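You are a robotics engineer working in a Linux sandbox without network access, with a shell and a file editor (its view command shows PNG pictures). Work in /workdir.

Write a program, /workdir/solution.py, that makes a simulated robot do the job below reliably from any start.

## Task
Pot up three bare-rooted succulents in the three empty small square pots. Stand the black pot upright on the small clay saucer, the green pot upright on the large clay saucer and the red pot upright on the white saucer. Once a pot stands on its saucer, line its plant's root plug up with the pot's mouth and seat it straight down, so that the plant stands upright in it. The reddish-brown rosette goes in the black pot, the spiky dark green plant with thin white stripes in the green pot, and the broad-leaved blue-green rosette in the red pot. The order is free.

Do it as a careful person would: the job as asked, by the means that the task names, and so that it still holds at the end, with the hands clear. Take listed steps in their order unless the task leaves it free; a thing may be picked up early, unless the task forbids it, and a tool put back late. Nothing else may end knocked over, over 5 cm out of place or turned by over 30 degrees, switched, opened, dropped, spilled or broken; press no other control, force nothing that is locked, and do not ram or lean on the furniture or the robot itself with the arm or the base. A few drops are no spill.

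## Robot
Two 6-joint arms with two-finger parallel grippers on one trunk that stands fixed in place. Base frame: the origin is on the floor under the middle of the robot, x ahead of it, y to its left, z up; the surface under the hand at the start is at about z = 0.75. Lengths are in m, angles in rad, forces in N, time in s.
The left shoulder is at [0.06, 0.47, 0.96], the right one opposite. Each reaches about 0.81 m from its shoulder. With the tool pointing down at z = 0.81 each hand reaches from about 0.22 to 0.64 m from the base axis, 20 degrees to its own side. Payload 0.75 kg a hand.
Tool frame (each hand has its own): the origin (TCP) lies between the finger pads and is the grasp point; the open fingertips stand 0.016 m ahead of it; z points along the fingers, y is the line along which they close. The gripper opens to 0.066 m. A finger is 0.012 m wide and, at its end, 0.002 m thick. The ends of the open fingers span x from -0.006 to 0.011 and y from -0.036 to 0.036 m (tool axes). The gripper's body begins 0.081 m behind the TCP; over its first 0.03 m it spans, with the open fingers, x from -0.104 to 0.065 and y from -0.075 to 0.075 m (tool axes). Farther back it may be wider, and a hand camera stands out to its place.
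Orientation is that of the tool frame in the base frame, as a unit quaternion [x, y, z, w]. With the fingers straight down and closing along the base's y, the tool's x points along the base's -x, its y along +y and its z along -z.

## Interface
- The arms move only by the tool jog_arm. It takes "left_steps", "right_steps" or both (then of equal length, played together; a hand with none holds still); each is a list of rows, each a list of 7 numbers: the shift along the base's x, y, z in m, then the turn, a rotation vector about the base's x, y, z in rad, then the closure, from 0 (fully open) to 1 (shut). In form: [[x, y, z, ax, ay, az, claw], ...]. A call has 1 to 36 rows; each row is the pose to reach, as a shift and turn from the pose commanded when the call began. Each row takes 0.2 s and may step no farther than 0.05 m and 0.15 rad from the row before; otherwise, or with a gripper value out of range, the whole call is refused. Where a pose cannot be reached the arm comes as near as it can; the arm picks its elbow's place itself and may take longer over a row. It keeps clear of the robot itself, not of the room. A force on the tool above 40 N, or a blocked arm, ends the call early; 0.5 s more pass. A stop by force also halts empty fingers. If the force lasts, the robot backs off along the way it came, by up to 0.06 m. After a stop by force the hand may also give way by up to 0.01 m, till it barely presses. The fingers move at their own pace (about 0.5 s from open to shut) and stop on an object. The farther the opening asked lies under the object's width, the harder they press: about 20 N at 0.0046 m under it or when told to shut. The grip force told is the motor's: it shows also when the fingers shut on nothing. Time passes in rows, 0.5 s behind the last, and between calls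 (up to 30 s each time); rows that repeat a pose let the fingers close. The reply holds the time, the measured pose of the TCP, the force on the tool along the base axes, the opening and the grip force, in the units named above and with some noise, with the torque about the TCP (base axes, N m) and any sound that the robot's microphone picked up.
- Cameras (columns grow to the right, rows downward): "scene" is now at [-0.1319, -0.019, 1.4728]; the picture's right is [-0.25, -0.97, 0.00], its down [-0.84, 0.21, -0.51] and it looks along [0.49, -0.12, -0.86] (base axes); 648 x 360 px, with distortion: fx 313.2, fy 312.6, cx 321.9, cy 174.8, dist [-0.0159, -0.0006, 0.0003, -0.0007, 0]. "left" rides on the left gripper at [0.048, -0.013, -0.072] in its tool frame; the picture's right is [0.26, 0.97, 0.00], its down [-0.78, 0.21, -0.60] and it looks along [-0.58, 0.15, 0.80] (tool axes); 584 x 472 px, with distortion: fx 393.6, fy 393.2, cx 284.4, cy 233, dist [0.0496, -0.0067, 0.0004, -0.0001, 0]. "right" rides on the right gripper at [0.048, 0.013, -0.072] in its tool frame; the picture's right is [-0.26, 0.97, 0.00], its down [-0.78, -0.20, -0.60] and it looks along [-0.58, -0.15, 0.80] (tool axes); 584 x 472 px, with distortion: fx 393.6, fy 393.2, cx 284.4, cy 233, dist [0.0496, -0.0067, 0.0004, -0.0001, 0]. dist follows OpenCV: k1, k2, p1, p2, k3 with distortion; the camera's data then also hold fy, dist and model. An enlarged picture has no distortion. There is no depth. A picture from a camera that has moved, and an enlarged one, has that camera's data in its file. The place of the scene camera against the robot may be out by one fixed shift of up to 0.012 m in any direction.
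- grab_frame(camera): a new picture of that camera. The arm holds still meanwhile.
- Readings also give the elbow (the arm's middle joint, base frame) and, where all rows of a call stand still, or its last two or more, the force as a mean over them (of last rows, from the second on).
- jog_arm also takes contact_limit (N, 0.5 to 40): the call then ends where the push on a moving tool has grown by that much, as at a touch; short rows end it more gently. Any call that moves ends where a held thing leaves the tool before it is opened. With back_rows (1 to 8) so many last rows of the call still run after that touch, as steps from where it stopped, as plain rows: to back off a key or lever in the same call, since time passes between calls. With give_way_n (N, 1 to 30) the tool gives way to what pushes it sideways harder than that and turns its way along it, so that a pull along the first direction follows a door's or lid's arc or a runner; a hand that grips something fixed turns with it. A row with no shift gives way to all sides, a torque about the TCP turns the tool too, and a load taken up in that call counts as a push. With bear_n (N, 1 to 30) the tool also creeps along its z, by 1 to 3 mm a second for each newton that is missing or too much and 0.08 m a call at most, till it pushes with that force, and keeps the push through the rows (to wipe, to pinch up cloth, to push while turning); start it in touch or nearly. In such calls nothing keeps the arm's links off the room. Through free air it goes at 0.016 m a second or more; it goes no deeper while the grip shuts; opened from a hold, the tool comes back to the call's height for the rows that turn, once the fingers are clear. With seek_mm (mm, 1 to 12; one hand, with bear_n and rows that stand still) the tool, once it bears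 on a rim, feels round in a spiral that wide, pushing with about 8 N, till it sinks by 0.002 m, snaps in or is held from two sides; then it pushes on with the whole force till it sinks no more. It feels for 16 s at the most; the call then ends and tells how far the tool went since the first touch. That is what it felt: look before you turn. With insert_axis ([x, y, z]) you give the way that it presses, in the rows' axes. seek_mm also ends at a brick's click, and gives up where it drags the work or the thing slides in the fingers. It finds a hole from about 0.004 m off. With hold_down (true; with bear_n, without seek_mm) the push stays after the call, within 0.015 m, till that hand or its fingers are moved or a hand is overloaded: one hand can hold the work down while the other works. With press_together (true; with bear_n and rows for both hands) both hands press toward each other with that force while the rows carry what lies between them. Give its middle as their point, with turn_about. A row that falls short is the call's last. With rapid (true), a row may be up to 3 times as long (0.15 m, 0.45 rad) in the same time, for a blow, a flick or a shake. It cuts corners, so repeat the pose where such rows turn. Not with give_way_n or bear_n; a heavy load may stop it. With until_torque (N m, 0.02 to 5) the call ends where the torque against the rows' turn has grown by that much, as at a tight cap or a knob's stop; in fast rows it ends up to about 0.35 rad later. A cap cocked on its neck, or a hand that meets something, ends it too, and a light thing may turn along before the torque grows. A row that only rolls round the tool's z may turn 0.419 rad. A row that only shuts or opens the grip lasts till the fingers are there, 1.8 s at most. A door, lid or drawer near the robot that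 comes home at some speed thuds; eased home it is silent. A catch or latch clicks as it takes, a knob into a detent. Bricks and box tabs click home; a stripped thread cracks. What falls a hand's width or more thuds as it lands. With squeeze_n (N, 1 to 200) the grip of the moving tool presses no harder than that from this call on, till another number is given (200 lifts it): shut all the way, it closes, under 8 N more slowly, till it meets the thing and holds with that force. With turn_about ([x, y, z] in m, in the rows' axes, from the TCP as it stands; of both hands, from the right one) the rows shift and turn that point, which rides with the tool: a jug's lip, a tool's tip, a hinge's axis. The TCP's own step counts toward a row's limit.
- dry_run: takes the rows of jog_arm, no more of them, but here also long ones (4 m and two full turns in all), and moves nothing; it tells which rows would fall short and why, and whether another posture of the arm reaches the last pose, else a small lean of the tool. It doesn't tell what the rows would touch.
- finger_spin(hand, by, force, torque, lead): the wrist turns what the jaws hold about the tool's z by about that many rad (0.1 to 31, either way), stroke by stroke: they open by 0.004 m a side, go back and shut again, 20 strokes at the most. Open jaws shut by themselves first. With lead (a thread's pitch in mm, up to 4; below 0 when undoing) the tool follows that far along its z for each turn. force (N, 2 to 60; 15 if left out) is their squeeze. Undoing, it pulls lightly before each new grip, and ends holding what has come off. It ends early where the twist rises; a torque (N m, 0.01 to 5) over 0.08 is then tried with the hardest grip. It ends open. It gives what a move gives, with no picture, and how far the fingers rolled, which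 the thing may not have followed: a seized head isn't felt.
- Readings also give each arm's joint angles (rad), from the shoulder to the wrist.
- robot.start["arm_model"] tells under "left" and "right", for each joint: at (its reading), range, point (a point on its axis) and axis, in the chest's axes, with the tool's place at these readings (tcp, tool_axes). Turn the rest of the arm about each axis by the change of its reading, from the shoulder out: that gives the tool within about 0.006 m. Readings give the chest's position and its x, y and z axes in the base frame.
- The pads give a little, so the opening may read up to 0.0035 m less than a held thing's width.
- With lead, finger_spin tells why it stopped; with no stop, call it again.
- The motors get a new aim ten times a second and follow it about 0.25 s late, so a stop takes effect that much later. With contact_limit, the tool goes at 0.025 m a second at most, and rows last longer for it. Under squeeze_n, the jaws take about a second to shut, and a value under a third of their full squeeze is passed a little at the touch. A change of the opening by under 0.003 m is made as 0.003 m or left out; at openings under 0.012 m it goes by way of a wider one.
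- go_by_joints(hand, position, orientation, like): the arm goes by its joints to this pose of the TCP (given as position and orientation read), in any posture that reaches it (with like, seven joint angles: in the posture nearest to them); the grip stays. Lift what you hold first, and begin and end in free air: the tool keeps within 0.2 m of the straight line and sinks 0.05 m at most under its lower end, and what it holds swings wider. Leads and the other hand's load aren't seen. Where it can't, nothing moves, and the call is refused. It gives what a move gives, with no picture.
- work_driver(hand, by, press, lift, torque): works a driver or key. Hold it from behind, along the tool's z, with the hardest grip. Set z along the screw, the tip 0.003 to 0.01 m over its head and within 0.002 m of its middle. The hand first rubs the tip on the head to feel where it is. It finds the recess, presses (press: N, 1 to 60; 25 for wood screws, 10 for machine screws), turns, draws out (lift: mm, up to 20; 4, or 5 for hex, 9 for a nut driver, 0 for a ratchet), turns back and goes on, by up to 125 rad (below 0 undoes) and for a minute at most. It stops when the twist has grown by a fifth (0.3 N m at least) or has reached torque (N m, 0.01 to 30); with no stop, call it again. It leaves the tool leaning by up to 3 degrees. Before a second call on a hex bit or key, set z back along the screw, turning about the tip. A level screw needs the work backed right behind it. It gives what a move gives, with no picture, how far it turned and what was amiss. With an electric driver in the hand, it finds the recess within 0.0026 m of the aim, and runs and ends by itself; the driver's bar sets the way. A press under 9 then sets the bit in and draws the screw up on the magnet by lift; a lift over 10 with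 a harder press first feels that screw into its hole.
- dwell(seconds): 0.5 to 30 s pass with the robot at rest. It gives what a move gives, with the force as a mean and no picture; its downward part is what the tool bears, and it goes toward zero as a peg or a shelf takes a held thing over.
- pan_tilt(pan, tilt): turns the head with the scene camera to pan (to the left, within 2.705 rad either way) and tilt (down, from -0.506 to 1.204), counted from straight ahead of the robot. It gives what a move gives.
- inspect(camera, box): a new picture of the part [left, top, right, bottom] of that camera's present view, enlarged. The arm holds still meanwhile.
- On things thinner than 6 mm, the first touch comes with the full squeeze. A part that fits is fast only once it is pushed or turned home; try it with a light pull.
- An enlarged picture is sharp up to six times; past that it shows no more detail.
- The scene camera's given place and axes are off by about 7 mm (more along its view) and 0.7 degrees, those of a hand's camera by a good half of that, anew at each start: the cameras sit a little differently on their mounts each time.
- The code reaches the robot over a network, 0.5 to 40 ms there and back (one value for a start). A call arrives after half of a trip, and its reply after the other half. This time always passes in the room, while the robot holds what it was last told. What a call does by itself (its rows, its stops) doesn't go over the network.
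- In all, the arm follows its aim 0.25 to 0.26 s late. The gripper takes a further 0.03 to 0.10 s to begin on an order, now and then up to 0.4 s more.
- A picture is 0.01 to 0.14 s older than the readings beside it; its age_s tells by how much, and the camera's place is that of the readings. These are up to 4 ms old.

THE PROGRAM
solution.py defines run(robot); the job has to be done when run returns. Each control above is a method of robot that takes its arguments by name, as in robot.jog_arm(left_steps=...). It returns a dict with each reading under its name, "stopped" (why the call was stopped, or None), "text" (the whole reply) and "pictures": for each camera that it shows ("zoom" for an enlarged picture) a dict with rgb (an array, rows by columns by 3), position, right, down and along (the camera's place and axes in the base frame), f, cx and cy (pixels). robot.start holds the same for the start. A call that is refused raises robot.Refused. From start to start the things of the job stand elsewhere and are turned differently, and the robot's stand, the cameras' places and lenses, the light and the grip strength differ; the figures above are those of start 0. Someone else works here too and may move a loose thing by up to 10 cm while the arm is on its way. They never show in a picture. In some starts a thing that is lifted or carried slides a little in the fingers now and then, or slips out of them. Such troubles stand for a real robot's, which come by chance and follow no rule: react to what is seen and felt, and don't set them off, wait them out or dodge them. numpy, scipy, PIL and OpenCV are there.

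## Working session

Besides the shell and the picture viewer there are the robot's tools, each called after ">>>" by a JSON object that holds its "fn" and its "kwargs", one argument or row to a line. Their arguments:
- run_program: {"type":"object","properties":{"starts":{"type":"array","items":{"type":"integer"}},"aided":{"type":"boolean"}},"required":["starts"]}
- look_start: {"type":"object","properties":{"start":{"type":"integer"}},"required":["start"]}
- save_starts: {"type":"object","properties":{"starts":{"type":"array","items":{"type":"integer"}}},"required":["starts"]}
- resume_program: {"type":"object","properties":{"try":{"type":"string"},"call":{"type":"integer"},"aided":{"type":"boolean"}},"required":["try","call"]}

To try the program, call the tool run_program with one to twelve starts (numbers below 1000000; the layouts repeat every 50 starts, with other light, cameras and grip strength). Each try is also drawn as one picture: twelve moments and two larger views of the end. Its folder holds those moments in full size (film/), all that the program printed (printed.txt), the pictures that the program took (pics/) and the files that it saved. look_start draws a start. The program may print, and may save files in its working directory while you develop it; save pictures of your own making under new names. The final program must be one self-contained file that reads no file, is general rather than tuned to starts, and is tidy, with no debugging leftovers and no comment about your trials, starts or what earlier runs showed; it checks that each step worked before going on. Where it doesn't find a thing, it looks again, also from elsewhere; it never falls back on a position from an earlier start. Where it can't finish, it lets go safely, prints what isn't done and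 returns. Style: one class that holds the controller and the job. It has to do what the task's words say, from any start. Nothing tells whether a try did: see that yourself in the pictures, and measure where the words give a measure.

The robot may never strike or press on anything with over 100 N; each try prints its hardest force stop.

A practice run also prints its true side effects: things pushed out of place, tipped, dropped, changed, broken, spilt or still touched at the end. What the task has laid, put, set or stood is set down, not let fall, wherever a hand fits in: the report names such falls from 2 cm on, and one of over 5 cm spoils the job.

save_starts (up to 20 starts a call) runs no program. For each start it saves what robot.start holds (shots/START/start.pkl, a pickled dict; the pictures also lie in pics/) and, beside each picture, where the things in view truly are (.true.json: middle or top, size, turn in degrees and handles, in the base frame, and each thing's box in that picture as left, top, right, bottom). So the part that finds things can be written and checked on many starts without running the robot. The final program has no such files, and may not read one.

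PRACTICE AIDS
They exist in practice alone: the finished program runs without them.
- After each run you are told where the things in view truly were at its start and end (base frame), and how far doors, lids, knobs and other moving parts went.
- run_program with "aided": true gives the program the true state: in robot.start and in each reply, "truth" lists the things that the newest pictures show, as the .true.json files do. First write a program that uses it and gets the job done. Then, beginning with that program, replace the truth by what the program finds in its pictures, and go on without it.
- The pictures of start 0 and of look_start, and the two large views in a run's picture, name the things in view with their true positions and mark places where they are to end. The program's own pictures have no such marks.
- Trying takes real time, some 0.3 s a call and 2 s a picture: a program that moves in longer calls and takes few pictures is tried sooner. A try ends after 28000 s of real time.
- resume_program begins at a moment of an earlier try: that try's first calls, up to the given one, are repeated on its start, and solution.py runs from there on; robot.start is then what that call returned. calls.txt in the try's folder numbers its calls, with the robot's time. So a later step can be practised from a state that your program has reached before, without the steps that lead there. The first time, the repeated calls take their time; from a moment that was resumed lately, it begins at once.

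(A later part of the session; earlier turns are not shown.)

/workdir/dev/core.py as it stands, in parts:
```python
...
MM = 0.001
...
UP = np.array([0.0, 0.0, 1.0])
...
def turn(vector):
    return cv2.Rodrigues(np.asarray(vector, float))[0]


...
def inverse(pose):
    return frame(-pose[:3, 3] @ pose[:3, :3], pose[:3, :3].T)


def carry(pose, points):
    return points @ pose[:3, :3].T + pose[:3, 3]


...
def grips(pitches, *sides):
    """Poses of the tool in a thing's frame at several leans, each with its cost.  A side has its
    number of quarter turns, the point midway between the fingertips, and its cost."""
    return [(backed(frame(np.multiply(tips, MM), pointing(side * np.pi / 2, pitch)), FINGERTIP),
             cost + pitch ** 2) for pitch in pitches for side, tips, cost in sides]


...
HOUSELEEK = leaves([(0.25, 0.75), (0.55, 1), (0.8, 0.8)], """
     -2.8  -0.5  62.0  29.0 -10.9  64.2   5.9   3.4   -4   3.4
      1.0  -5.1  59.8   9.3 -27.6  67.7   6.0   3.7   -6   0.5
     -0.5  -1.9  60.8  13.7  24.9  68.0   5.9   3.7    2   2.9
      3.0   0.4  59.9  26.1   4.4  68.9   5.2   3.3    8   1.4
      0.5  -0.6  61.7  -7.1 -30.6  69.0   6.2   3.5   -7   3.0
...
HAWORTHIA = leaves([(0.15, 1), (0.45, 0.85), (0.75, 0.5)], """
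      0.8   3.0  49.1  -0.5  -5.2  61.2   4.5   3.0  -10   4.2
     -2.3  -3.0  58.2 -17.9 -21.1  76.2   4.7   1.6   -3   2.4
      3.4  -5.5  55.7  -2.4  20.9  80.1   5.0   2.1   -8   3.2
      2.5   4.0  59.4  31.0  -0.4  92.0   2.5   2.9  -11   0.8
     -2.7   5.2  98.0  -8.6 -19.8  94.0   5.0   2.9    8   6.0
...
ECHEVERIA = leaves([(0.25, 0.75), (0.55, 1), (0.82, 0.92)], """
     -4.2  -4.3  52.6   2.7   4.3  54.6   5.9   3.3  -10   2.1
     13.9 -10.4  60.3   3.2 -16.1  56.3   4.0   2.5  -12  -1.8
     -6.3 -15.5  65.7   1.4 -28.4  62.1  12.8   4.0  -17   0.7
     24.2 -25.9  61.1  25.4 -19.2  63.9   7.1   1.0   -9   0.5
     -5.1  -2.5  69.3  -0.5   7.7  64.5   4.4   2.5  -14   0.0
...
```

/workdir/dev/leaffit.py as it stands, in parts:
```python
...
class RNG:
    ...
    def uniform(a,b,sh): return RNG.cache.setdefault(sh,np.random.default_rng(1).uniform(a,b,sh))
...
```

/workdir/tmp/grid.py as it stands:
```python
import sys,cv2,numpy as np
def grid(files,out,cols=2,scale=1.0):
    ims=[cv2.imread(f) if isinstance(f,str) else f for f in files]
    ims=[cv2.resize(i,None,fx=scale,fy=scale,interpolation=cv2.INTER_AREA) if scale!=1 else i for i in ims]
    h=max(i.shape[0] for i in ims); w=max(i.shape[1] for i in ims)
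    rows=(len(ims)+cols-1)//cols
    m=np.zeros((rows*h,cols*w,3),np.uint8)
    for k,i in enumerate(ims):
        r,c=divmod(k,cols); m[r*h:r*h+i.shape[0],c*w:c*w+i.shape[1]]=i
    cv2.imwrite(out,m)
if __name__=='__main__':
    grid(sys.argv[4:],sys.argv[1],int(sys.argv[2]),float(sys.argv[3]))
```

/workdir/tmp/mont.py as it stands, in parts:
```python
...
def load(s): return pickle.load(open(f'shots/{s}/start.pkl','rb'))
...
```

>>> {"fn": "run_program", "kwargs": {
  "starts": [55,67,54,72,73,74,75,76],
  "aided": true
}}

```text
start 55: the program ran to its end; ended at 592 s after 283 calls; force stops 0; side effects: none; picture: runs/026_start55/film.png
truly, at the start (base frame, m): red houseleek nursery pot middle [0.248, 0.324, 0.779], turned 62.0 degrees; pot saucer top [0.401, 0.34, 0.758], turned 113.0 degrees; zebra haworthia nursery pot middle [0.273, -0.031, 0.779], turned 88.0 degrees; clay saucer top [0.45, 0.05, 0.758], turned -12.0 degrees; blue echeveria nursery pot middle [0.342, -0.373, 0.779], turned -7.0 degrees; saucer top [0.444, -0.19, 0.754], turned -14.0 degrees; red houseleek middle [0.265, 0.421, 0.793], turned 163.0 degrees; pot spare top [0.248, 0.324, 0.753], turned 62.0 degrees; zebra haworthia middle [0.294, 0.106, 0.803], turned -62.0 degrees; pot spare top [0.273, -0.031, 0.753], turned 88.0 degrees; blue echeveria middle [0.272, -0.14, 0.797], turned 6.0 degrees; pot red top [0.342, -0.373, 0.753], turned -7.0 degrees; white saucer middle [0.444, -0.19, 0.761], turned -14.0 degrees; clay saucer middle [0.45, 0.05, 0.764], turned -12.0 degrees; plant saucer middle [0.401, 0.34, 0.76], turned 113.0 degrees
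truly, at the end (base frame, m): red houseleek nursery pot middle [0.247, 0.321, 0.779], turned 63.0 degrees; pot saucer top [0.401, 0.34, 0.758], turned 113.0 degrees; zebra haworthia nursery pot middle [0.273, -0.031, 0.779], turned 88.0 degrees; clay saucer top [0.45, 0.05, 0.758], turned -12.0 degrees; blue echeveria nursery pot middle [0.341, -0.365, 0.779], turned -9.0 degrees; saucer top [0.444, -0.19, 0.754], turned -14.0 degrees; red houseleek middle [0.269, 0.416, 0.793], turned 163.0 degrees; pot spare top [0.247, 0.321, 0.753], turned 63.0 degrees; zebra haworthia middle [0.295, 0.103, 0.803], turned -60.0 degrees; blue echeveria middle [0.271, -0.14, 0.797], turned 5.0 degrees; pot red top [0.341, -0.365, 0.753], turned -9.0 degrees; plant saucer middle [0.401, 0.34, 0.76], turned 113.0 degrees; watering jug middle [0.585, 0.585, 0.822], turned 110.0 degrees; metal scoop middle [0.545, 0.3, 0.771], turned 82.0 degrees; white saucer middle [0.444, -0.19, 0.761], turned -14.0 degrees; plant mister trigger middle [0.715, 0.361, 0.93], turned to -0.0 degrees (shut 0.0, open 20.0)
truly, parts that move: plant mister trigger turns from 0 (shut) to 20 (open) degrees: -0 at the start, -0 to -0 on the way, -0 at the end

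start 67: the program ran to its end; ended at 448 s after 210 calls; force stops 0; side effects: none; picture: runs/026_start67/film.png
truly, at the start (base frame, m): red houseleek nursery pot middle [0.366, 0.202, 0.779], turned -160.0 degrees; pot saucer top [0.42, 0.305, 0.758], turned -9.0 degrees; zebra haworthia nursery pot middle [0.246, -0.043, 0.779], turned 13.0 degrees; clay saucer top [0.452, 0.062, 0.758], turned 90.0 degrees; blue echeveria nursery pot middle [0.259, -0.26, 0.779], turned -120.0 degrees; saucer top [0.435, -0.212, 0.754], turned -12.0 degrees; red houseleek middle [0.272, 0.305, 0.793], turned 25.0 degrees; pot spare top [0.366, 0.202, 0.753], turned -160.0 degrees; zebra haworthia middle [0.306, 0.058, 0.803], turned 52.0 degrees; blue echeveria middle [0.25, -0.151, 0.797], turned -65.0 degrees; pot red top [0.259, -0.26, 0.753], turned -120.0 degrees; white saucer middle [0.435, -0.212, 0.761], turned -12.0 degrees; clay saucer middle [0.452, 0.062, 0.764], turned 90.0 degrees; green echeveria middle [0.655, -0.181, 0.801], turned -89.0 degrees; green echeveria nursery pot middle [0.659, -0.179, 0.779], turned -89.0 degrees; potting mix tub middle [0.625, 0.085, 0.785], turned -90.0 degrees
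truly, at the end (base frame, m): red houseleek nursery pot middle [0.365, 0.205, 0.779], turned -160.0 degrees; pot saucer top [0.42, 0.305, 0.758], turned -9.0 degrees; zebra haworthia nursery pot middle [0.246, -0.043, 0.779], turned 13.0 degrees; clay saucer top [0.452, 0.062, 0.758], turned 90.0 degrees; blue echeveria nursery pot middle [0.259, -0.26, 0.779], turned -120.0 degrees; saucer top [0.435, -0.212, 0.754], turned -12.0 degrees; red houseleek middle [0.264, 0.309, 0.793], turned 24.0 degrees; pot spare top [0.365, 0.205, 0.753], turned -160.0 degrees; zebra haworthia middle [0.263, 0.141, 0.803], turned 48.0 degrees; pot spare top [0.246, -0.043, 0.753], turned 13.0 degrees; blue echeveria middle [0.249, -0.15, 0.797], turned -66.0 degrees; pot red top [0.259, -0.26, 0.753], turned -120.0 degrees; plant saucer middle [0.42, 0.305, 0.76], turned -9.0 degrees; watering jug middle [0.585, 0.585, 0.822], turned 110.0 degrees; metal scoop middle [0.545, 0.3, 0.771], turned 82.0 degrees; white saucer middle [0.435, -0.212, 0.761], turned -12.0 degrees
truly, parts that move: plant mister trigger turns from 0 (shut) to 20 (open) degrees: -0 at the start, -0 to -0 on the way, -0 at the end

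start 54: the program ran to its end; ended at 525 s after 246 calls; force stops 0; side effects: none; picture: runs/026_start54/film.png
truly, at the start (base frame, m): red houseleek nursery pot middle [0.283, 0.076, 0.779], turned 20.0 degrees; pot saucer top [0.412, 0.138, 0.758], turned -85.0 degrees; zebra haworthia nursery pot middle [0.272, -0.105, 0.779], turned -81.0 degrees; clay saucer top [0.433, -0.07, 0.758], turned 115.0 degrees; blue echeveria nursery pot middle [0.353, -0.452, 0.779], turned -70.0 degrees; saucer top [0.395, -0.288, 0.754], turned -91.0 degrees; red houseleek middle [0.288, 0.31, 0.793], turned 73.0 degrees; zebra haworthia middle [0.268, -0.019, 0.803], turned -94.0 degrees; blue echeveria middle [0.251, -0.207, 0.797], turned 175.0 degrees; pot red top [0.353, -0.452, 0.753], turned -70.0 degrees; clay saucer middle [0.433, -0.07, 0.764], turned 115.0 degrees; plant saucer middle [0.412, 0.138, 0.76], turned -85.0 degrees; white saucer middle [0.395, -0.288, 0.761], turned -91.0 degrees; metal scoop middle [0.545, 0.2, 0.771], turned 82.0 degrees; potting mix tub middle [0.625, -0.015, 0.785], turned -90.0 degrees; spoon middle [0.622, 0.2, 0.759], turned -84.0 degrees
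truly, at the end (base frame, m): red houseleek nursery pot middle [0.284, 0.078, 0.779], turned 21.0 degrees; pot saucer top [0.412, 0.138, 0.758], turned -85.0 degrees; zebra haworthia nursery pot middle [0.272, -0.105, 0.779], turned -81.0 degrees; clay saucer top [0.433, -0.07, 0.758], turned 115.0 degrees; blue echeveria nursery pot middle [0.368, -0.453, 0.779], turned -70.0 degrees; saucer top [0.395, -0.288, 0.754], turned -91.0 degrees; red houseleek middle [0.289, 0.309, 0.793], turned 73.0 degrees; pot spare top [0.284, 0.078, 0.753], turned 21.0 degrees; zebra haworthia middle [0.325, -0.009, 0.803], turned -110.0 degrees; blue echeveria middle [0.253, -0.205, 0.797], turned 175.0 degrees; pot red top [0.368, -0.453, 0.753], turned -70.0 degrees; white saucer middle [0.395, -0.288, 0.761], turned -91.0 degrees; watering jug middle [0.585, 0.485, 0.822], turned 110.0 degrees; plant saucer middle [0.412, 0.138, 0.76], turned -85.0 degrees; metal scoop middle [0.545, 0.2, 0.771], turned 82.0 degrees; green echeveria middle [0.655, -0.281, 0.801], turned -89.0 degrees

start 72: the program ran to its end; ended at 619 s after 280 calls; force stops 0; side effects: none; picture: runs/026_start72/film.png
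truly, at the start (base frame, m): red houseleek nursery pot middle [0.347, 0.167, 0.779], turned 36.0 degrees; pot saucer top [0.511, 0.288, 0.758], turned 121.0 degrees; zebra haworthia nursery pot middle [0.396, -0.044, 0.779], turned -179.0 degrees; clay saucer top [0.512, -0.029, 0.758], turned -1.0 degrees; blue echeveria nursery pot middle [0.352, -0.299, 0.779], turned -45.0 degrees; saucer top [0.563, -0.266, 0.754], turned 159.0 degrees; red houseleek middle [0.376, 0.372, 0.793], turned 142.0 degrees; pot spare top [0.347, 0.167, 0.753], turned 36.0 degrees; zebra haworthia middle [0.379, 0.052, 0.803], turned -5.0 degrees; pot spare top [0.396, -0.044, 0.753], turned -179.0 degrees; blue echeveria middle [0.358, -0.184, 0.797], turned 70.0 degrees; pot red top [0.352, -0.299, 0.753], turned -45.0 degrees; plant saucer middle [0.511, 0.288, 0.76], turned 121.0 degrees; clay saucer middle [0.512, -0.029, 0.764], turned -1.0 degrees; metal scoop middle [0.645, 0.25, 0.771], turned 82.0 degrees; spoon middle [0.722, 0.25, 0.759], turned -84.0 degrees
truly, at the end (base frame, m): red houseleek nursery pot middle [0.348, 0.167, 0.779], turned 37.0 degrees; pot saucer top [0.511, 0.288, 0.758], turned 121.0 degrees; zebra haworthia nursery pot middle [0.396, -0.044, 0.779], turned -179.0 degrees; clay saucer top [0.512, -0.029, 0.758], turned -1.0 degrees; blue echeveria nursery pot middle [0.354, -0.294, 0.779], turned -47.0 degrees; saucer top [0.563, -0.266, 0.754], turned 159.0 degrees; red houseleek middle [0.372, 0.372, 0.793], turned 141.0 degrees; pot spare top [0.348, 0.167, 0.753], turned 37.0 degrees; zebra haworthia middle [0.379, 0.052, 0.803], turned -4.0 degrees; pot spare top [0.396, -0.044, 0.753], turned -179.0 degrees; blue echeveria middle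 [0.357, -0.186, 0.797], turned 72.0 degrees; pot red top [0.354, -0.294, 0.753], turned -47.0 degrees; plant saucer middle [0.511, 0.288, 0.76], turned 121.0 degrees; white saucer middle [0.563, -0.266, 0.761], turned 159.0 degrees; watering jug middle [0.685, 0.535, 0.822], turned 110.0 degrees

start 73: the program ran to its end; ended at 633 s after 288 calls; force stops 0; side effects: none; picture: runs/026_start73/film.png
truly, at the start (base frame, m): red houseleek nursery pot middle [0.331, 0.132, 0.779], turned -47.0 degrees; pot saucer top [0.457, 0.133, 0.758], turned 116.0 degrees; zebra haworthia nursery pot middle [0.347, -0.073, 0.779], turned 105.0 degrees; clay saucer top [0.492, -0.072, 0.758], turned -171.0 degrees; blue echeveria nursery pot middle [0.32, -0.448, 0.779], turned -9.0 degrees; saucer top [0.489, -0.371, 0.754], turned 169.0 degrees; red houseleek middle [0.36, 0.31, 0.793], turned -12.0 degrees; pot spare top [0.331, 0.132, 0.753], turned -47.0 degrees; zebra haworthia middle [0.308, 0.013, 0.803], turned -101.0 degrees; pot spare top [0.347, -0.073, 0.753], turned 105.0 degrees; blue echeveria middle [0.316, -0.292, 0.797], turned 142.0 degrees; pot red top [0.32, -0.448, 0.753], turned -9.0 degrees; plant saucer middle [0.457, 0.133, 0.76], turned 116.0 degrees; white saucer middle [0.489, -0.371, 0.761], turned 169.0 degrees; clay saucer middle [0.492, -0.072, 0.764], turned -171.0 degrees; green echeveria middle [0.705, -0.281, 0.801], turned -89.0 degrees
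truly, at the end (base frame, m): red houseleek nursery pot middle [0.331, 0.132, 0.779], turned -46.0 degrees; pot saucer top [0.457, 0.133, 0.758], turned 116.0 degrees; zebra haworthia nursery pot middle [0.347, -0.073, 0.779], turned 105.0 degrees; clay saucer top [0.492, -0.072, 0.758], turned -171.0 degrees; blue echeveria nursery pot middle [0.324, -0.44, 0.779], turned -10.0 degrees; saucer top [0.489, -0.371, 0.754], turned 169.0 degrees; red houseleek middle [0.37, 0.305, 0.793], turned -15.0 degrees; pot spare top [0.331, 0.132, 0.753], turned -46.0 degrees; zebra haworthia middle [0.305, 0.015, 0.803], turned -84.0 degrees; pot spare top [0.347, -0.073, 0.753], turned 105.0 degrees; blue echeveria middle [0.329, -0.296, 0.797], turned 134.0 degrees; pot red top [0.324, -0.44, 0.753], turned -10.0 degrees; white saucer middle [0.489, -0.371, 0.761], turned 169.0 degrees; watering jug middle [0.635, 0.485, 0.822], turned 110.0 degrees; plant saucer middle [0.457, 0.133, 0.76], turned 116.0 degrees; metal scoop middle [0.595, 0.2, 0.771], turned 82.0 degrees

start 74: the program ran to its end; ended at 642 s after 299 calls; force stops 0; side effects: none; picture: runs/026_start74/film.png
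truly, at the start (base frame, m): red houseleek nursery pot middle [0.292, 0.125, 0.779], turned -103.0 degrees; pot saucer top [0.388, 0.28, 0.758], turned 58.0 degrees; zebra haworthia nursery pot middle [0.272, -0.074, 0.779], turned -48.0 degrees; clay saucer top [0.421, -0.012, 0.758], turned 104.0 degrees; blue echeveria nursery pot middle [0.245, -0.337, 0.779], turned 97.0 degrees; saucer top [0.457, -0.354, 0.754], turned -161.0 degrees; red houseleek middle [0.25, 0.251, 0.793], turned -77.0 degrees; pot spare top [0.292, 0.125, 0.753], turned -103.0 degrees; zebra haworthia middle [0.254, 0.019, 0.803], turned 77.0 degrees; pot spare top [0.272, -0.074, 0.753], turned -48.0 degrees; blue echeveria middle [0.286, -0.224, 0.797], turned 36.0 degrees; pot red top [0.245, -0.337, 0.753], turned 97.0 degrees; clay saucer middle [0.421, -0.012, 0.764], turned 104.0 degrees; white saucer middle [0.457, -0.354, 0.761], turned -161.0 degrees; plant saucer middle [0.388, 0.28, 0.76], turned 58.0 degrees; metal scoop middle [0.545, 0.25, 0.771], turned 82.0 degrees
truly, at the end (base frame, m): red houseleek nursery pot middle [0.291, 0.13, 0.779], turned -101.0 degrees; pot saucer top [0.388, 0.28, 0.758], turned 58.0 degrees; zebra haworthia nursery pot middle [0.272, -0.074, 0.779], turned -48.0 degrees; clay saucer top [0.421, -0.012, 0.758], turned 104.0 degrees; blue echeveria nursery pot middle [0.251, -0.335, 0.779], turned 98.0 degrees; saucer top [0.457, -0.354, 0.754], turned -161.0 degrees; red houseleek middle [0.241, 0.253, 0.793], turned -81.0 degrees; zebra haworthia middle [0.248, 0.014, 0.803], turned 77.0 degrees; pot spare top [0.272, -0.074, 0.753], turned -48.0 degrees; blue echeveria middle [0.287, -0.225, 0.797], turned 35.0 degrees; plant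 saucer middle [0.388, 0.28, 0.76], turned 58.0 degrees; white saucer middle [0.457, -0.354, 0.761], turned -161.0 degrees; watering jug middle [0.585, 0.535, 0.822], turned 110.0 degrees; metal scoop middle [0.545, 0.25, 0.771], turned 82.0 degrees; plant mister trigger middle [0.715, 0.311, 0.93], turned to -0.0 degrees (shut 0.0, open 20.0); coral cactus middle [0.678, -0.489, 0.772], turned 33.0 degrees
truly, parts that move: plant mister trigger turns from 0 (shut) to 20 (open) degrees: -0 at the start, -0 to -0 on the way, -0 at the end

start 75: the program ran to its end; ended at 550 s after 243 calls; force stops 0; side effects: none; picture: runs/026_start75/film.png
truly, at the start (base frame, m): red houseleek nursery pot middle [0.405, 0.064, 0.779], turned 17.0 degrees; pot saucer top [0.503, 0.181, 0.758], turned 27.0 degrees; zebra haworthia nursery pot middle [0.374, -0.155, 0.779], turned -33.0 degrees; clay saucer top [0.527, -0.04, 0.758], turned 91.0 degrees; blue echeveria nursery pot middle [0.505, -0.446, 0.779], turned 112.0 degrees; saucer top [0.51, -0.3, 0.754], turned -90.0 degrees; red houseleek middle [0.363, 0.161, 0.793], turned -9.0 degrees; pot spare top [0.405, 0.064, 0.753], turned 17.0 degrees; zebra haworthia middle [0.367, -0.027, 0.803], turned 90.0 degrees; pot spare top [0.374, -0.155, 0.753], turned -33.0 degrees; blue echeveria middle [0.363, -0.329, 0.797], turned -75.0 degrees; pot red top [0.505, -0.446, 0.753], turned 112.0 degrees; clay saucer middle [0.527, -0.04, 0.764], turned 91.0 degrees; plant saucer middle [0.503, 0.181, 0.76], turned 27.0 degrees; metal scoop middle [0.645, 0.2, 0.771], turned 82.0 degrees; white saucer middle [0.51, -0.3, 0.761], turned -90.0 degrees
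truly, at the end (base frame, m): red houseleek nursery pot middle [0.404, 0.064, 0.779], turned 18.0 degrees; pot saucer top [0.503, 0.181, 0.758], turned 27.0 degrees; zebra haworthia nursery pot middle [0.374, -0.155, 0.779], turned -33.0 degrees; clay saucer top [0.527, -0.04, 0.758], turned 91.0 degrees; blue echeveria nursery pot middle [0.507, -0.442, 0.779], turned 111.0 degrees; saucer top [0.51, -0.3, 0.754], turned -90.0 degrees; red houseleek middle [0.422, 0.187, 0.793], turned -5.0 degrees; pot spare top [0.404, 0.064, 0.753], turned 18.0 degrees; zebra haworthia middle [0.362, -0.021, 0.803], turned 81.0 degrees; pot spare top [0.374, -0.155, 0.753], turned -33.0 degrees; blue echeveria middle [0.359, -0.327, 0.797], turned -80.0 degrees; pot red top [0.507, -0.442, 0.753], turned 111.0 degrees; white saucer middle [0.51, -0.3, 0.761], turned -90.0 degrees; plant saucer middle [0.503, 0.181, 0.76], turned 27.0 degrees; watering jug middle [0.685, 0.485, 0.822], turned 110.0 degrees

start 76: the program ran to its end; ended at 367 s after 168 calls; force stops 0; side effects: none; picture: runs/026_start76/film.png
truly, at the start (base frame, m): red houseleek nursery pot middle [0.358, 0.215, 0.779], turned -169.0 degrees; pot saucer top [0.495, 0.176, 0.758], turned -154.0 degrees; zebra haworthia nursery pot middle [0.376, -0.047, 0.779], turned 85.0 degrees; clay saucer top [0.533, -0.004, 0.758], turned 99.0 degrees; blue echeveria nursery pot middle [0.392, -0.344, 0.779], turned -18.0 degrees; saucer top [0.531, -0.253, 0.754], turned 3.0 degrees; red houseleek middle [0.405, 0.325, 0.793], turned 134.0 degrees; pot spare top [0.358, 0.215, 0.753], turned -169.0 degrees; zebra haworthia middle [0.368, 0.054, 0.803], turned -10.0 degrees;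 pot spare top [0.376, -0.047, 0.753], turned 85.0 degrees; blue echeveria middle [0.363, -0.14, 0.797], turned -22.0 degrees; pot red top [0.392, -0.344, 0.753], turned -18.0 degrees; clay saucer middle [0.533, -0.004, 0.764], turned 99.0 degrees; plant saucer middle [0.495, 0.176, 0.76], turned -154.0 degrees; white saucer middle [0.531, -0.253, 0.761], turned 3.0 degrees; metal scoop middle [0.645, 0.3, 0.771], turned 82.0 degrees
truly, at the end (base frame, m): red houseleek nursery pot middle [0.361, 0.213, 0.779], turned -168.0 degrees; pot saucer top [0.495, 0.176, 0.758], turned -154.0 degrees; zebra haworthia nursery pot middle [0.376, -0.047, 0.779], turned 85.0 degrees; clay saucer top [0.533, -0.004, 0.758], turned 99.0 degrees; blue echeveria nursery pot middle [0.392, -0.415, 0.779], turned -16.0 degrees; saucer top [0.531, -0.253, 0.754], turned 3.0 degrees; red houseleek middle [0.405, 0.325, 0.793], turned 134.0 degrees; pot spare top [0.361, 0.213, 0.753], turned -168.0 degrees; zebra haworthia middle [0.371, 0.056, 0.803], turned -10.0 degrees; pot spare top [0.376, -0.047, 0.753], turned 85.0 degrees; blue echeveria middle [0.36, -0.14, 0.797], turned -23.0 degrees; pot red top [0.392, -0.415, 0.753], turned -16.0 degrees; white saucer middle [0.531, -0.253, 0.761], turned 3.0 degrees; plant saucer middle [0.495, 0.176, 0.76], turned -154.0 degrees; metal scoop middle [0.645, 0.3, 0.771], turned 82.0 degrees; watering jug middle [0.685, 0.585, 0.822], turned 110.0 degrees
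```

```bash
cd /workdir && for r in runs/026*; do echo == $r; sed 's/ deeper / d/; s/ call / c/; s/  */ /g' $r/trials.txt | cut -c1-110 | tr '\n' ';'; echo; done
```

```text
== runs/026_start54
red pot d0 c30 w 46.9 tilt 0; 65 spiky plant the spiky plant is not where it should be;blue-green rosette d0 c83 w 47.5 tilt 5;reddish rosette d0.01 c126 w 43.6 tilt 0;black pot d0 c170 w 46.5 tilt 0;spiky plant d0 c214 w 41.9 tilt 1;
== runs/026_start55
red pot d0 c33 w 46.6 tilt 0;spiky plant d0.01 c75 w 40.3 tilt 1;blue-green rosette d0 c123 w 48.2 tilt 3;reddish rosette d0.01 c165 w 44.3 tilt 0;black pot d0 c207 w 47.0 tilt 0;spiky plant d0 c251 w 41.8 tilt 1; JUMP 22 51s [ 0.4 0.1 3.7 0. -0.5] 19.1; JUMP 23 53s [ 0.1 0.5 3.3 1. -0.5] 19.2;
== runs/026_start67
 24 red pot the red pot is not where it should be;spiky plant d0.01 c42 w 40.4 tilt 1;blue-green rosette d0 c85 w 47.2 tilt 6;reddish rosette d0.01 c126 w 38.8 tilt 3;black pot d0 c170 w 44.4 tilt 0; 202 spiky plant the spiky plant is not where it should be;
== runs/026_start72
red pot d0 c29 w 47.1 tilt 0;spiky plant d0.01 c73 w 40.5 tilt 1;blue-green rosette d0 c116 w 48.8 tilt 3;reddish rosette d0.01 c159 w 43.5 tilt 0;black pot d0 c202 w 46.5 tilt 0;spiky plant d0 c249 w 41.6 tilt 1;
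== runs/026_start73
red pot d0 c26 w 46.9 tilt 0;spiky plant d0.01 c70 w 40.7 tilt 4; JUMP 7 20s [ 0.8 -0.3 7.3 1. -0.9] 15.9; JUMP 8 22s [ 1.3 0.7 6.5 1. -1.1] 16.2;blue-green rosette d0 c117 w 47.3 tilt 5; JUMP 2 8s [ 2.4 -1.2 1.7 3. -1.1] 15.4; JUMP 15 37s [ 2.9 -1.8 -1.3 0. -0.7] 16.3;reddish rosette d0.01 c163 w 42.2 tilt 3; JUMP 2 8s [ 0.3 -0.6 1.1 3. -0.8] 14.9; JUMP 3 10s [-0.1 -0.2 0.1 3. -0.8] 15.1;black pot d0 c211 w 46.9 tilt 0;spiky plant d0 c257 w 41.8 tilt 3;
== runs/026_start74
red pot d0 c31 w 46.8 tilt 0;spiky plant d0.01 c82 w 40.4 tilt 1;blue-green rosette d0 c129 w 47.6 tilt 5;reddish rosette d0.01 c172 w 43.8 tilt 0;black pot d0 c220 w 46.8 tilt 0;spiky plant d0 c266 w 41.6 tilt 0; JUMP 12 32s [ 0.8 0.2 2.9 2. -0.4] 14.9; JUMP 13 34s [ 0.3 0.7 3. 1. -0.4] 14.8; JUMP 18 46s [-0.2 0.4 3.1 1. -0.4] 16.5; JUMP 19 48s [ 1.5 -0.1 7.8 3. -1.2] 14.4; JUMP 20 51s [ 1.3 0.5 4.4 2. -0.8] 14.7;
== runs/026_start75
red pot d0 c25 w 46.4 tilt 0; JUMP 11 30s [-0.8 0. 6.3 0. -1.2] 18.4; JUMP 12 32s [-0.4 0.3 6.3 1. -1.2] 17.9; JUMP 19 49s [ 0.1 0.1 4.5 0. -0.7] 18.6; JUMP 20 51s [ 0.6 0.3 4.7 0. -0.7] 18.3;spiky plant d0.01 c72 w 39.8 tilt 0; JUMP 21 53s [ 1.7 -0.5 6.4 1. -1.2] 18.5; JUMP 22 55s [ 1.7 0.5 6.2 0. -1.2] 18.9;blue-green rosette d0 c115 w 47.6 tilt 5; JUMP 19 49s [-1.4 2.5 0.4 1. -1.2] 19.8; 148 reddish rosette the reddish rosette is not where it should be;black pot d0 c166 w 46.8 tilt 1; JUMP 17 44s [ 0.7 0. 4.8 0. -0.8] 18.9; JUMP 18 46s [ 0.1 -0.3 5.2 1. -0.8] 18.6;spiky plant d0 c212 w 41.3 tilt 0;
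== runs/026_start76
 17 red pot the red pot is not where it should be; 26 spiky plant the spiky plant is not where it should be;blue-green rosette d0 c46 w 47.4 tilt 5; 78 reddish rosette the reddish rosette is not where it should be;black pot d0 c94 w 46.6 tilt 0;spiky plant d0 c137 w 41.8 tilt 0;
```

```bash
cd /workdir && cat > tmp/t22.py <<'E'
import sys; sys.path[:0]=['dev','tmp']
from core import *
def dense(parts):
    rng=np.random.default_rng(0); i,j=rng.integers(0,parts.shape[1],(2,120)); t=rng.uniform(0,1,(120,1))
    return np.vstack([parts.reshape(-1,3),(parts[:,i]*t+parts[:,j]*(1-t)).reshape(-1,3)])
def dist(q,half):
    """mm from points (tool frame) to the two fingers at half opening"""
    z=q[:,2]; w=np.interp(-z,[-16,55],[5,19]); th=np.interp(-z,[-16,55],[1.3,29.8]); y=np.abs(q[:,1])
    d=np.c_[np.abs(q[:,0])-w,np.maximum(half-y,y-half-th),z-16]
    return np.where((d<0).all(1),d.max(1),np.linalg.norm(np.maximum(d,0),axis=1)).min()
def margins(P,side,pitch,x,y,z,drop=19):
    R=turn(side*np.pi/2*UP); g=grips([pitch],(side,R@[x,y,z],0))[0][0]; g0=grips([pitch],(side,R@[x,0,z],0))[0][0]
    q=carry(inverse(g),P)*1e3; a=min(dist(q+[0,0,b],33) for b in (0,10,20))
    q=carry(inverse(g0),P)*1e3; w=next((h for h in np.arange(33,20,-.5) if dist(q,h)<0),20.5)
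    c=min(dist(carry(inverse(g0),P-d*MM*UP)*1e3,h) for d,h in ((drop*.5,max(w,21)+3),(drop,max(w,21)+4),(drop,29),(drop,33)))
    return a,w,c
if __name__=='__main__':
  for name,L in (('HOU',HOUSELEEK),('HAW',HAWORTHIA),('ECH',ECHEVERIA)):
    P=dense(L); P=P[np.hypot(P[:,0],P[:,1])>.017]
    for side in range(4):
        row=''
        for pitch in (.05,.25,.45,.6,.8):
            best=max(((margins(P,side,pitch,x,y,37),x,y) for x in (-9,-6,-3,0,3,6,9) for y in (-4,-2,0,2,4)),key=lambda e:min(e[0][0]-1,e[0][2]+2)+.1*e[0][0]-.05*abs(e[1]))
            (a,w,c),x,y=best; row+=' | x%+d y%+d a%4.1f w%4.1f c%4.1f'%(x,y,a,w,c)
        print(name,side,row)
  print('now')
  for name,L,G in (('HOU',HOUSELEEK,[(1,(2,-2)),(2,(2,-2)),(3,(2,0))]),('HAW',HAWORTHIA,[(1,(0,-4)),(2,(3,-4)),(3,(0,3))]),('ECH',ECHEVERIA,[(0,(0,-4.5)),(2,(2,-3))])):
    P=dense(L); P=P[np.hypot(P[:,0],P[:,1])>.017]
    for side,t in G:
        x,y,_=turn(-side*np.pi/2*UP)@[*t,0]; print(name,side,'x%+.0f y%+.0f'%(x,y),*[' | a%4.1f w%4.1f c%4.1f'%margins(P,side,p,x,y,40) for p in (.05,.25,.45,.6)])
E
python3 tmp/t22.py; python3 dev/lg.py 026_start67 17 24 vm | cut -c1-220;  python3 dev/lg.py 026_start76 20 26 vm | cut -c1-220; python3 dev/lg.py 026_start76 74 78 vm | cut -c1-220
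```

```text
HOU 0  | x+3 y-2 a 4.4 w30.5 c 1.4 | x+6 y-2 a 4.2 w30.5 c 1.4 | x+9 y-2 a 4.2 w30.5 c 0.2 | x+0 y-2 a 4.2 w26.5 c-1.6 | x-9 y+0 a13.5 w20.5 c 0.0
HOU 1  | x+0 y-2 a 6.0 w28.5 c 2.9 | x+6 y-2 a 6.0 w28.5 c 2.9 | x+6 y-2 a 6.0 w28.5 c 2.5 | x+9 y-2 a 6.0 w28.5 c 2.5 | x+3 y-2 a 6.0 w28.5 c 0.0
HOU 2  | x-3 y+2 a 4.4 w27.5 c 1.4 | x+0 y+2 a 6.0 w27.5 c 1.4 | x+0 y+2 a 6.1 w27.5 c 1.4 | x+0 y+2 a 6.1 w27.5 c 1.4 | x+6 y+2 a 6.1 w27.5 c 1.4
HOU 3  | x+0 y+2 a 6.2 w26.0 c 2.9 | x+0 y+2 a 7.0 w26.0 c 2.9 | x+0 y+2 a 8.9 w26.0 c 2.9 | x-9 y+0 a13.9 w20.5 c 3.1 | x-9 y+0 a17.2 w20.5 c 3.7
HAW 0  | x+9 y-2 a 1.6 w33.0 c-0.7 | x-9 y-4 a 3.9 w30.0 c-1.1 | x+0 y-4 a 6.1 w30.0 c-1.1 | x+0 y-4 a 6.9 w30.0 c-1.1 | x-9 y-4 a16.1 w20.5 c 0.3
HAW 1  | x+9 y-2 a 0.8 w33.0 c-4.2 | x-9 y-2 a 4.9 w23.5 c 0.9 | x-6 y+0 a 9.2 w23.5 c 2.7 | x-3 y+0 a 9.2 w23.5 c 2.7 | x+6 y+0 a 9.2 w23.5 c 1.8
HAW 2  | x-6 y+2 a 1.6 w33.0 c 0.1 | x+3 y+2 a 2.1 w31.5 c-0.9 | x+0 y+4 a 5.4 w31.5 c-2.6 | x-9 y+4 a 9.0 w20.5 c-2.5 | x-9 y+4 a17.6 w20.5 c 2.6
HAW 3  | x-9 y+2 a 0.8 w33.0 c-0.8 | x-9 y+2 a 8.6 w20.5 c 4.0 | x-9 y+0 a16.4 w20.5 c 7.9 | x-9 y+0 a20.9 w20.5 c10.3 | x-9 y+2 a25.8 w20.5 c12.1
ECH 0  | x+9 y-2 a 5.6 w28.5 c 1.2 | x+9 y-4 a 4.3 w32.5 c 0.6 | x+6 y-4 a 4.5 w32.5 c-0.4 | x+9 y-4 a 4.5 w32.5 c-0.4 | x-9 y-4 a11.9 w20.5 c-1.0
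ECH 1  | x-9 y-4 a-0.5 w33.0 c-4.3 | x-9 y-4 a 1.2 w33.0 c-2.6 | x-6 y-4 a 2.8 w33.0 c-2.7 | x+0 y-4 a 2.8 w33.0 c-3.1 | x+6 y-4 a 2.8 w33.0 c-3.2
ECH 2  | x-9 y+2 a 6.2 w28.0 c 1.9 | x-9 y+2 a 6.4 w28.5 c 1.4 | x-6 y+2 a 6.4 w28.5 c 1.0 | x-3 y+2 a 6.4 w28.5 c 0.4 | x+0 y+4 a 7.5 w28.5 c 0.4
ECH 3  | x+9 y+4 a-1.1 w33.0 c-6.2 | x-6 y+2 a-1.2 w33.0 c-4.2 | x-9 y+2 a 5.0 w25.0 c-0.7 | x-9 y+2 a 9.9 w22.0 c-0.2 | x-9 y+4 a16.2 w20.5 c-0.1
now
HOU 1 x-2 y-2  | a 6.0 w28.5 c 2.5  | a 6.0 w28.5 c 0.9  | a 6.0 w28.5 c 0.0  | a 6.0 w28.5 c 0.0
HOU 2 x-2 y+2  | a 4.4 w30.5 c 1.4  | a 6.1 w27.5 c 1.4  | a 6.1 w27.5 c 1.4  | a 6.1 w27.5 c 1.4
HOU 3 x-0 y+2  | a 6.3 w26.0 c 2.9  | a 7.0 w26.0 c 2.9  | a 8.9 w26.0 c 2.9  | a 9.2 w22.0 c-1.1
HAW 1 x-4 y-0  | a-1.2 w33.0 c-5.2  | a-0.4 w33.0 c-1.7  | a 7.7 w23.5 c 1.2  | a 9.2 w23.5 c 2.7
HAW 2 x-3 y+4  | a 0.1 w33.0 c-1.7  | a 2.5 w31.5 c-2.6  | a 5.4 w31.5 c-2.6  | a 5.4 w27.5 c-2.6
HAW 3 x-3 y-0  | a-1.2 w33.0 c-5.2  | a 2.4 w25.0 c-0.0  | a11.1 w20.5 c 2.6  | a15.8 w20.5 c 4.9
ECH 0 x+0 y-4  | a 3.8 w32.5 c-0.4  | a 3.8 w32.5 c-0.5  | a 5.0 w32.5 c-2.0  | a 5.0 w32.5 c-2.1
ECH 2 x-2 y+3  | a 4.4 w29.0 c-0.4  | a 5.3 w28.5 c 0.0  | a 5.5 w28.5 c 0.0  | a 7.1 w28.5 c 0.5

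17 s: HAW 268 0.80 [13.0 -17.8 0|0]; HAW 268 0.80 [13.0 -17.8 0|0]
18 s: HOU 172 0.16 [238.6 75.2 0|64]
19 s: HOU 174 0.13 [360.2 143.0 0.0|-15]
20 s: HOU 172 0.15 [92.0 -80.9 0.0|-147]
21 s: HOU 179 0.17 [47.4 -916.7 0.0|46]
22 s: HOU 168 0.78 [17.7 -16.0 0|-1]; HOU 168 0.78 [17.7 -16.0 0|-1]
22 FOUND wS[14.8 -19.4 -0.1|0] lS[15.9 -18.5 0.0|0] sS[17.1 -17.8 0.1|0] rP[14.5 -19.4 0.0|0] gP[15.9 -18.5 0.1|-1] bP[17.0 -17.6 -0.1|-1] ECH[15.1 -19.0 0|-0] HAW[15.3 -18.3 0|0] HOU[17.7 -16.0 0|-1]
22 PICK rP right cost 0.20 side 1 pitch 0.05 rel yaw 18 [0.259, -0.26, 0.779] yaw -120 tilt 0 foot 0.75
23 R [-72.5 129.8 -153.4] err [-1.3 -2.1 0.6 -0.3 0.7 -0.1] w 66.0
24 r: F 66 0.86 ; wS 152 0.78 [9.8 -17.3 -0.1|0]; lS 106 0.09 [12.5 -19.2 0.1|0]; rP 192 0.13 [7.6 -17.3 0.0|-1]; bP 17 0.52 [12.0 -9.1 -0.2|-2]; ECH 61 0.76 [7.1 -10.5 0|-1]; HAW 27 0.96 [8.4 -6.7 -0.2|-1]
24 BACKOUT rP right cost 0.20 side 1 pitch 0.05 rel yaw 14 [0.259, -0.26, 0.779] yaw -120 tilt 0 foot 0.75

20 R [-43.6 -106.7 85.2] err [0.3 0. -0.7 0. 0.2 0.2] w 65.9
21 s: wS 226 0.74 [13.1 -4.2 0|0]; lS 192 0.94 [13.9 -3.3 0.1|0]; sS 137 0.98 [15.0 -2.7 0|0]
22 s: rP 188 0.00 [12.3 66.6 0.0|-2]; rP 188 0.00 [12.3 66.6 0.0|-2]
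23 s: rP 188 0.90 [10.4 -2.8 0.1|-0]; rP 188 0.90 [10.4 -2.8 0.1|-0]
23 s21: gP 192 0.82 [12.8 -1.8 0.0|-0]; bP 188 0.90 [14.4 -0.5 0|-0]; ECH 220 0.68 [11.4 -2.1 -0.1|-1]; HAW 247 0.60 [13.7 -1.0 0|1]; HOU 189 0.74 [15.8 -0.8 0|-2]
23 FOUND wS[11.5 -2.9 -0.1|0] lS[13.0 -2.2 0.1|0] sS[14.4 -1.5 0|0] rP[10.4 -2.8 0.1|-0] gP[12.8 -1.8 0.0|-0] bP[14.3 -0.6 0|-0] ECH[11.4 -2.1 -0.1|-1] HAW[13.7 -1.0 0|1] HOU[15.7 -0.9 0|-2]
23 PICK HAW left cost 1.44 side 3 pitch 0.60 rel yaw -47 [0.368, 0.054, 0.803] yaw -10 tilt 0 foot 0.75
25 L [69.2 -276.6 -146.4] err [-0.3 0.7 -2. -0.1 0. -0.4] w 65.9
26 l: F 65 0.86 ; wS 138 0.73 [11.3 -5.7 0|0]; lS 127 0.13 [13.2 -5.0 0|0]; sS 28 0.00 [15.2 -4.2 0|0]; rP 47 0.87 [9.9 -5.5 0.1|-0]; gP 20 0.00 [12.7 -4.6 0.0|-1]; ECH 105 0.17 [12.0 -5.8 -0.1|-1]; HAW 249 0.27 [11.5 -1
26 BACKOUT HAW left cost 1.44 side 3 pitch 0.60 rel yaw -47 [0.368, 0.054, 0.803] yaw -10 tilt 0 foot 0.75

74 R [-33.9 -293.8 149.4] err [0.5 1.6 0.3 0.2 0.2 -0.3] w 65.9
75 s: wS 226 0.74 [10.5 -5.1 0.1|0]; lS 192 0.94 [12.2 -4.5 0.0|0]; sS 137 0.97 [13.7 -3.8 0.0|0]; rP 188 0.74 [9.7 -5.1 0.1|-0]; gP 192 0.82 [12.3 -4.4 -0.1|-0]; bP 188 0.92 [13.6 -3.0 0|0]
76 s: ECH 253 0.85 [12.1 -4.5 -0.5|-0|t1/0]
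76 s75: HAW 253 0.60 [14.3 -3.9 -0.3|0|t1/0]; HOU 189 0.79 [15.0 -3.0 0|-2]
76 FOUND wS[10.6 -5.0 0.1|0] lS[12.3 -4.4 0.0|0] sS[13.7 -3.7 0.0|0] rP[9.9 -5.1 0.1|-0] gP[12.3 -4.3 -0.1|-0] bP[13.6 -2.8 0|-0] ECH[12.1 -4.5 -0.5|-0|t1/0] HAW[14.3 -3.9 -0.3|0|t1/0] HOU[15.0 -3.0 0|-2]
76 PICK HOU left cost 0.29 side 3 pitch 0.25 rel yaw 65 [0.405, 0.325, 0.793] yaw 134.0 tilt 0 foot 0.75
77 L [43.5 -158.6 -140.9] err [-1.4 0.7 -1.1 0.4 0.5 -0. ] w 65.9
78 l: F 65 1.00 ; HOU 171 0.25 [13.9 -2.8 0|-2]
78 BACKOUT HOU left cost 0.29 side 3 pitch 0.25 rel yaw 65 [0.405, 0.325, 0.793] yaw 134.0 tilt 0 foot 0.75
```

```bash
cd /workdir && python3 tmp/grid.py tmp/a.jpg 3 0.85 runs/026_start67/v024.jpg runs/026_start76/v026.jpg runs/026_start76/v078.jpg
```

```text
(no output)
```

View /workdir/tmp/a.jpg

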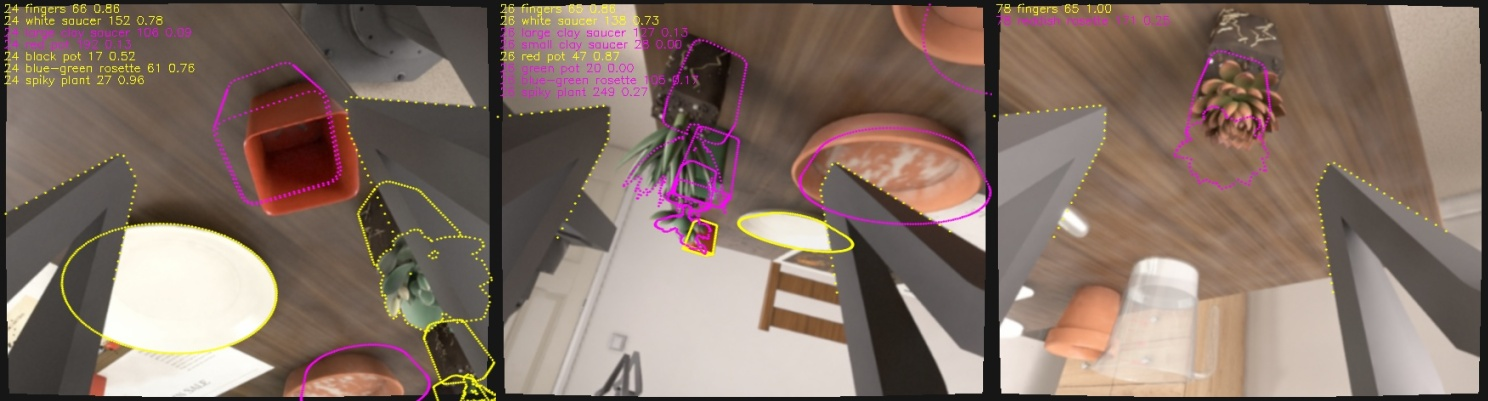

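```bash
cd /workdir && cat > tmp/t23.py <<'E'
import pickle,sys,numpy as np,cv2
from scipy.spatial.transform import Rotation as Ro
ims=[]
for run,n,h in (('026_start67',24,'right'),('026_start76',26,'left'),('026_start76',78,'left'),('026_start76',94,'left')):
    st,c=pickle.load(open('/workdir/runs/%s/tap.pkl'%run,'rb'))
    p=c[n-1][2]['pictures'][h]; r=c[n-2][2]; kw=c[n-2][1]; rows=np.array(kw[h+'_steps'])
    R=Ro.from_quat(r[h+'_orientation']).as_matrix()
    print(run,n,{k:v for k,v in p.items() if k in('age_s',)},'cam in tool',np.round((np.array(p['position'])-r[h+'_position'])@R*1e3,1),'rows',len(rows),'dt',r['time_s']-[q[2]['time_s'] for q in c[:n-2] if 'time_s' in q[2]][-1])
    print('   last steps',np.round(np.diff(rows,axis=0)[-4:,:6]*[1e3,1e3,1e3,57,57,57],1).tolist())
    print('   next', c[n][0], np.round(np.array(c[n][2].get(h+'_position',[0,0,0]))-r[h+'_position'],4), c[n-1][2]['text'][:200].replace('\n',' | '))
    ims.append(cv2.imdecode(p['rgb'],1)[...,::-1])
cv2.imwrite('tmp/a.jpg',np.hstack(ims[::2]))
E
python3 tmp/t23.py
```

```text
026_start67 24 {'age_s': 0.041} cam in tool [ 48.1  12.4 -72.5] rows 20 dt 27.099999999999998
   last steps [[-3.0, 5.3, -6.3, 0.0, -0.1, 2.2], [-1.8, 3.2, -3.9, 0.0, -0.1, 1.4], [-0.6, 1.1, -1.3, 0.0, -0.0, 0.5], [0.0, 0.0, 0.0, 0.0, 0.0, 0.0]]
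   next jog_arm [-0.0005 -0.0002 -0.0005] taken
026_start76 26 {'age_s': 0.019} cam in tool [ 48.7 -11.8 -71.3] rows 10 dt 2.5
   last steps [[0.6, -2.5, -1.3, -0.4, -0.4, -0.7], [0.4, -1.5, -0.8, -0.2, -0.3, -0.4], [0.1, -0.5, -0.3, -0.1, -0.1, -0.1], [0.0, 0.0, 0.0, 0.0, 0.0, 0.0]]
   next jog_arm [ 0.0004 -0.0004  0.0002] taken
026_start76 78 {'age_s': 0.021} cam in tool [ 48.  -14.1 -70.8] rows 21 dt 8.5
   last steps [[1.7, -6.4, -5.0, -0.2, -0.6, 1.7], [1.0, -3.9, -3.1, -0.1, -0.4, 1.0], [0.3, -1.3, -1.0, -0.0, -0.1, 0.3], [0.0, 0.0, 0.0, 0.0, 0.0, 0.0]]
   next jog_arm [ 0.0004 -0.0005  0.0001] taken
026_start76 94 {'age_s': 0.03} cam in tool [ 47.7 -13.4 -70.9] rows 6 dt 1.700000000000017
   last steps [[-0.0, 0.2, 3.7, 0.0, -0.0, 0.0], [-0.0, 0.4, 7.3, 0.0, -0.1, 0.0], [-0.0, 0.2, 3.7, 0.0, -0.0, 0.0], [0.0, 0.0, 0.0, 0.0, 0.0, 0.0]]
   next jog_arm [0.0116 0.0001 0.0505] taken
```

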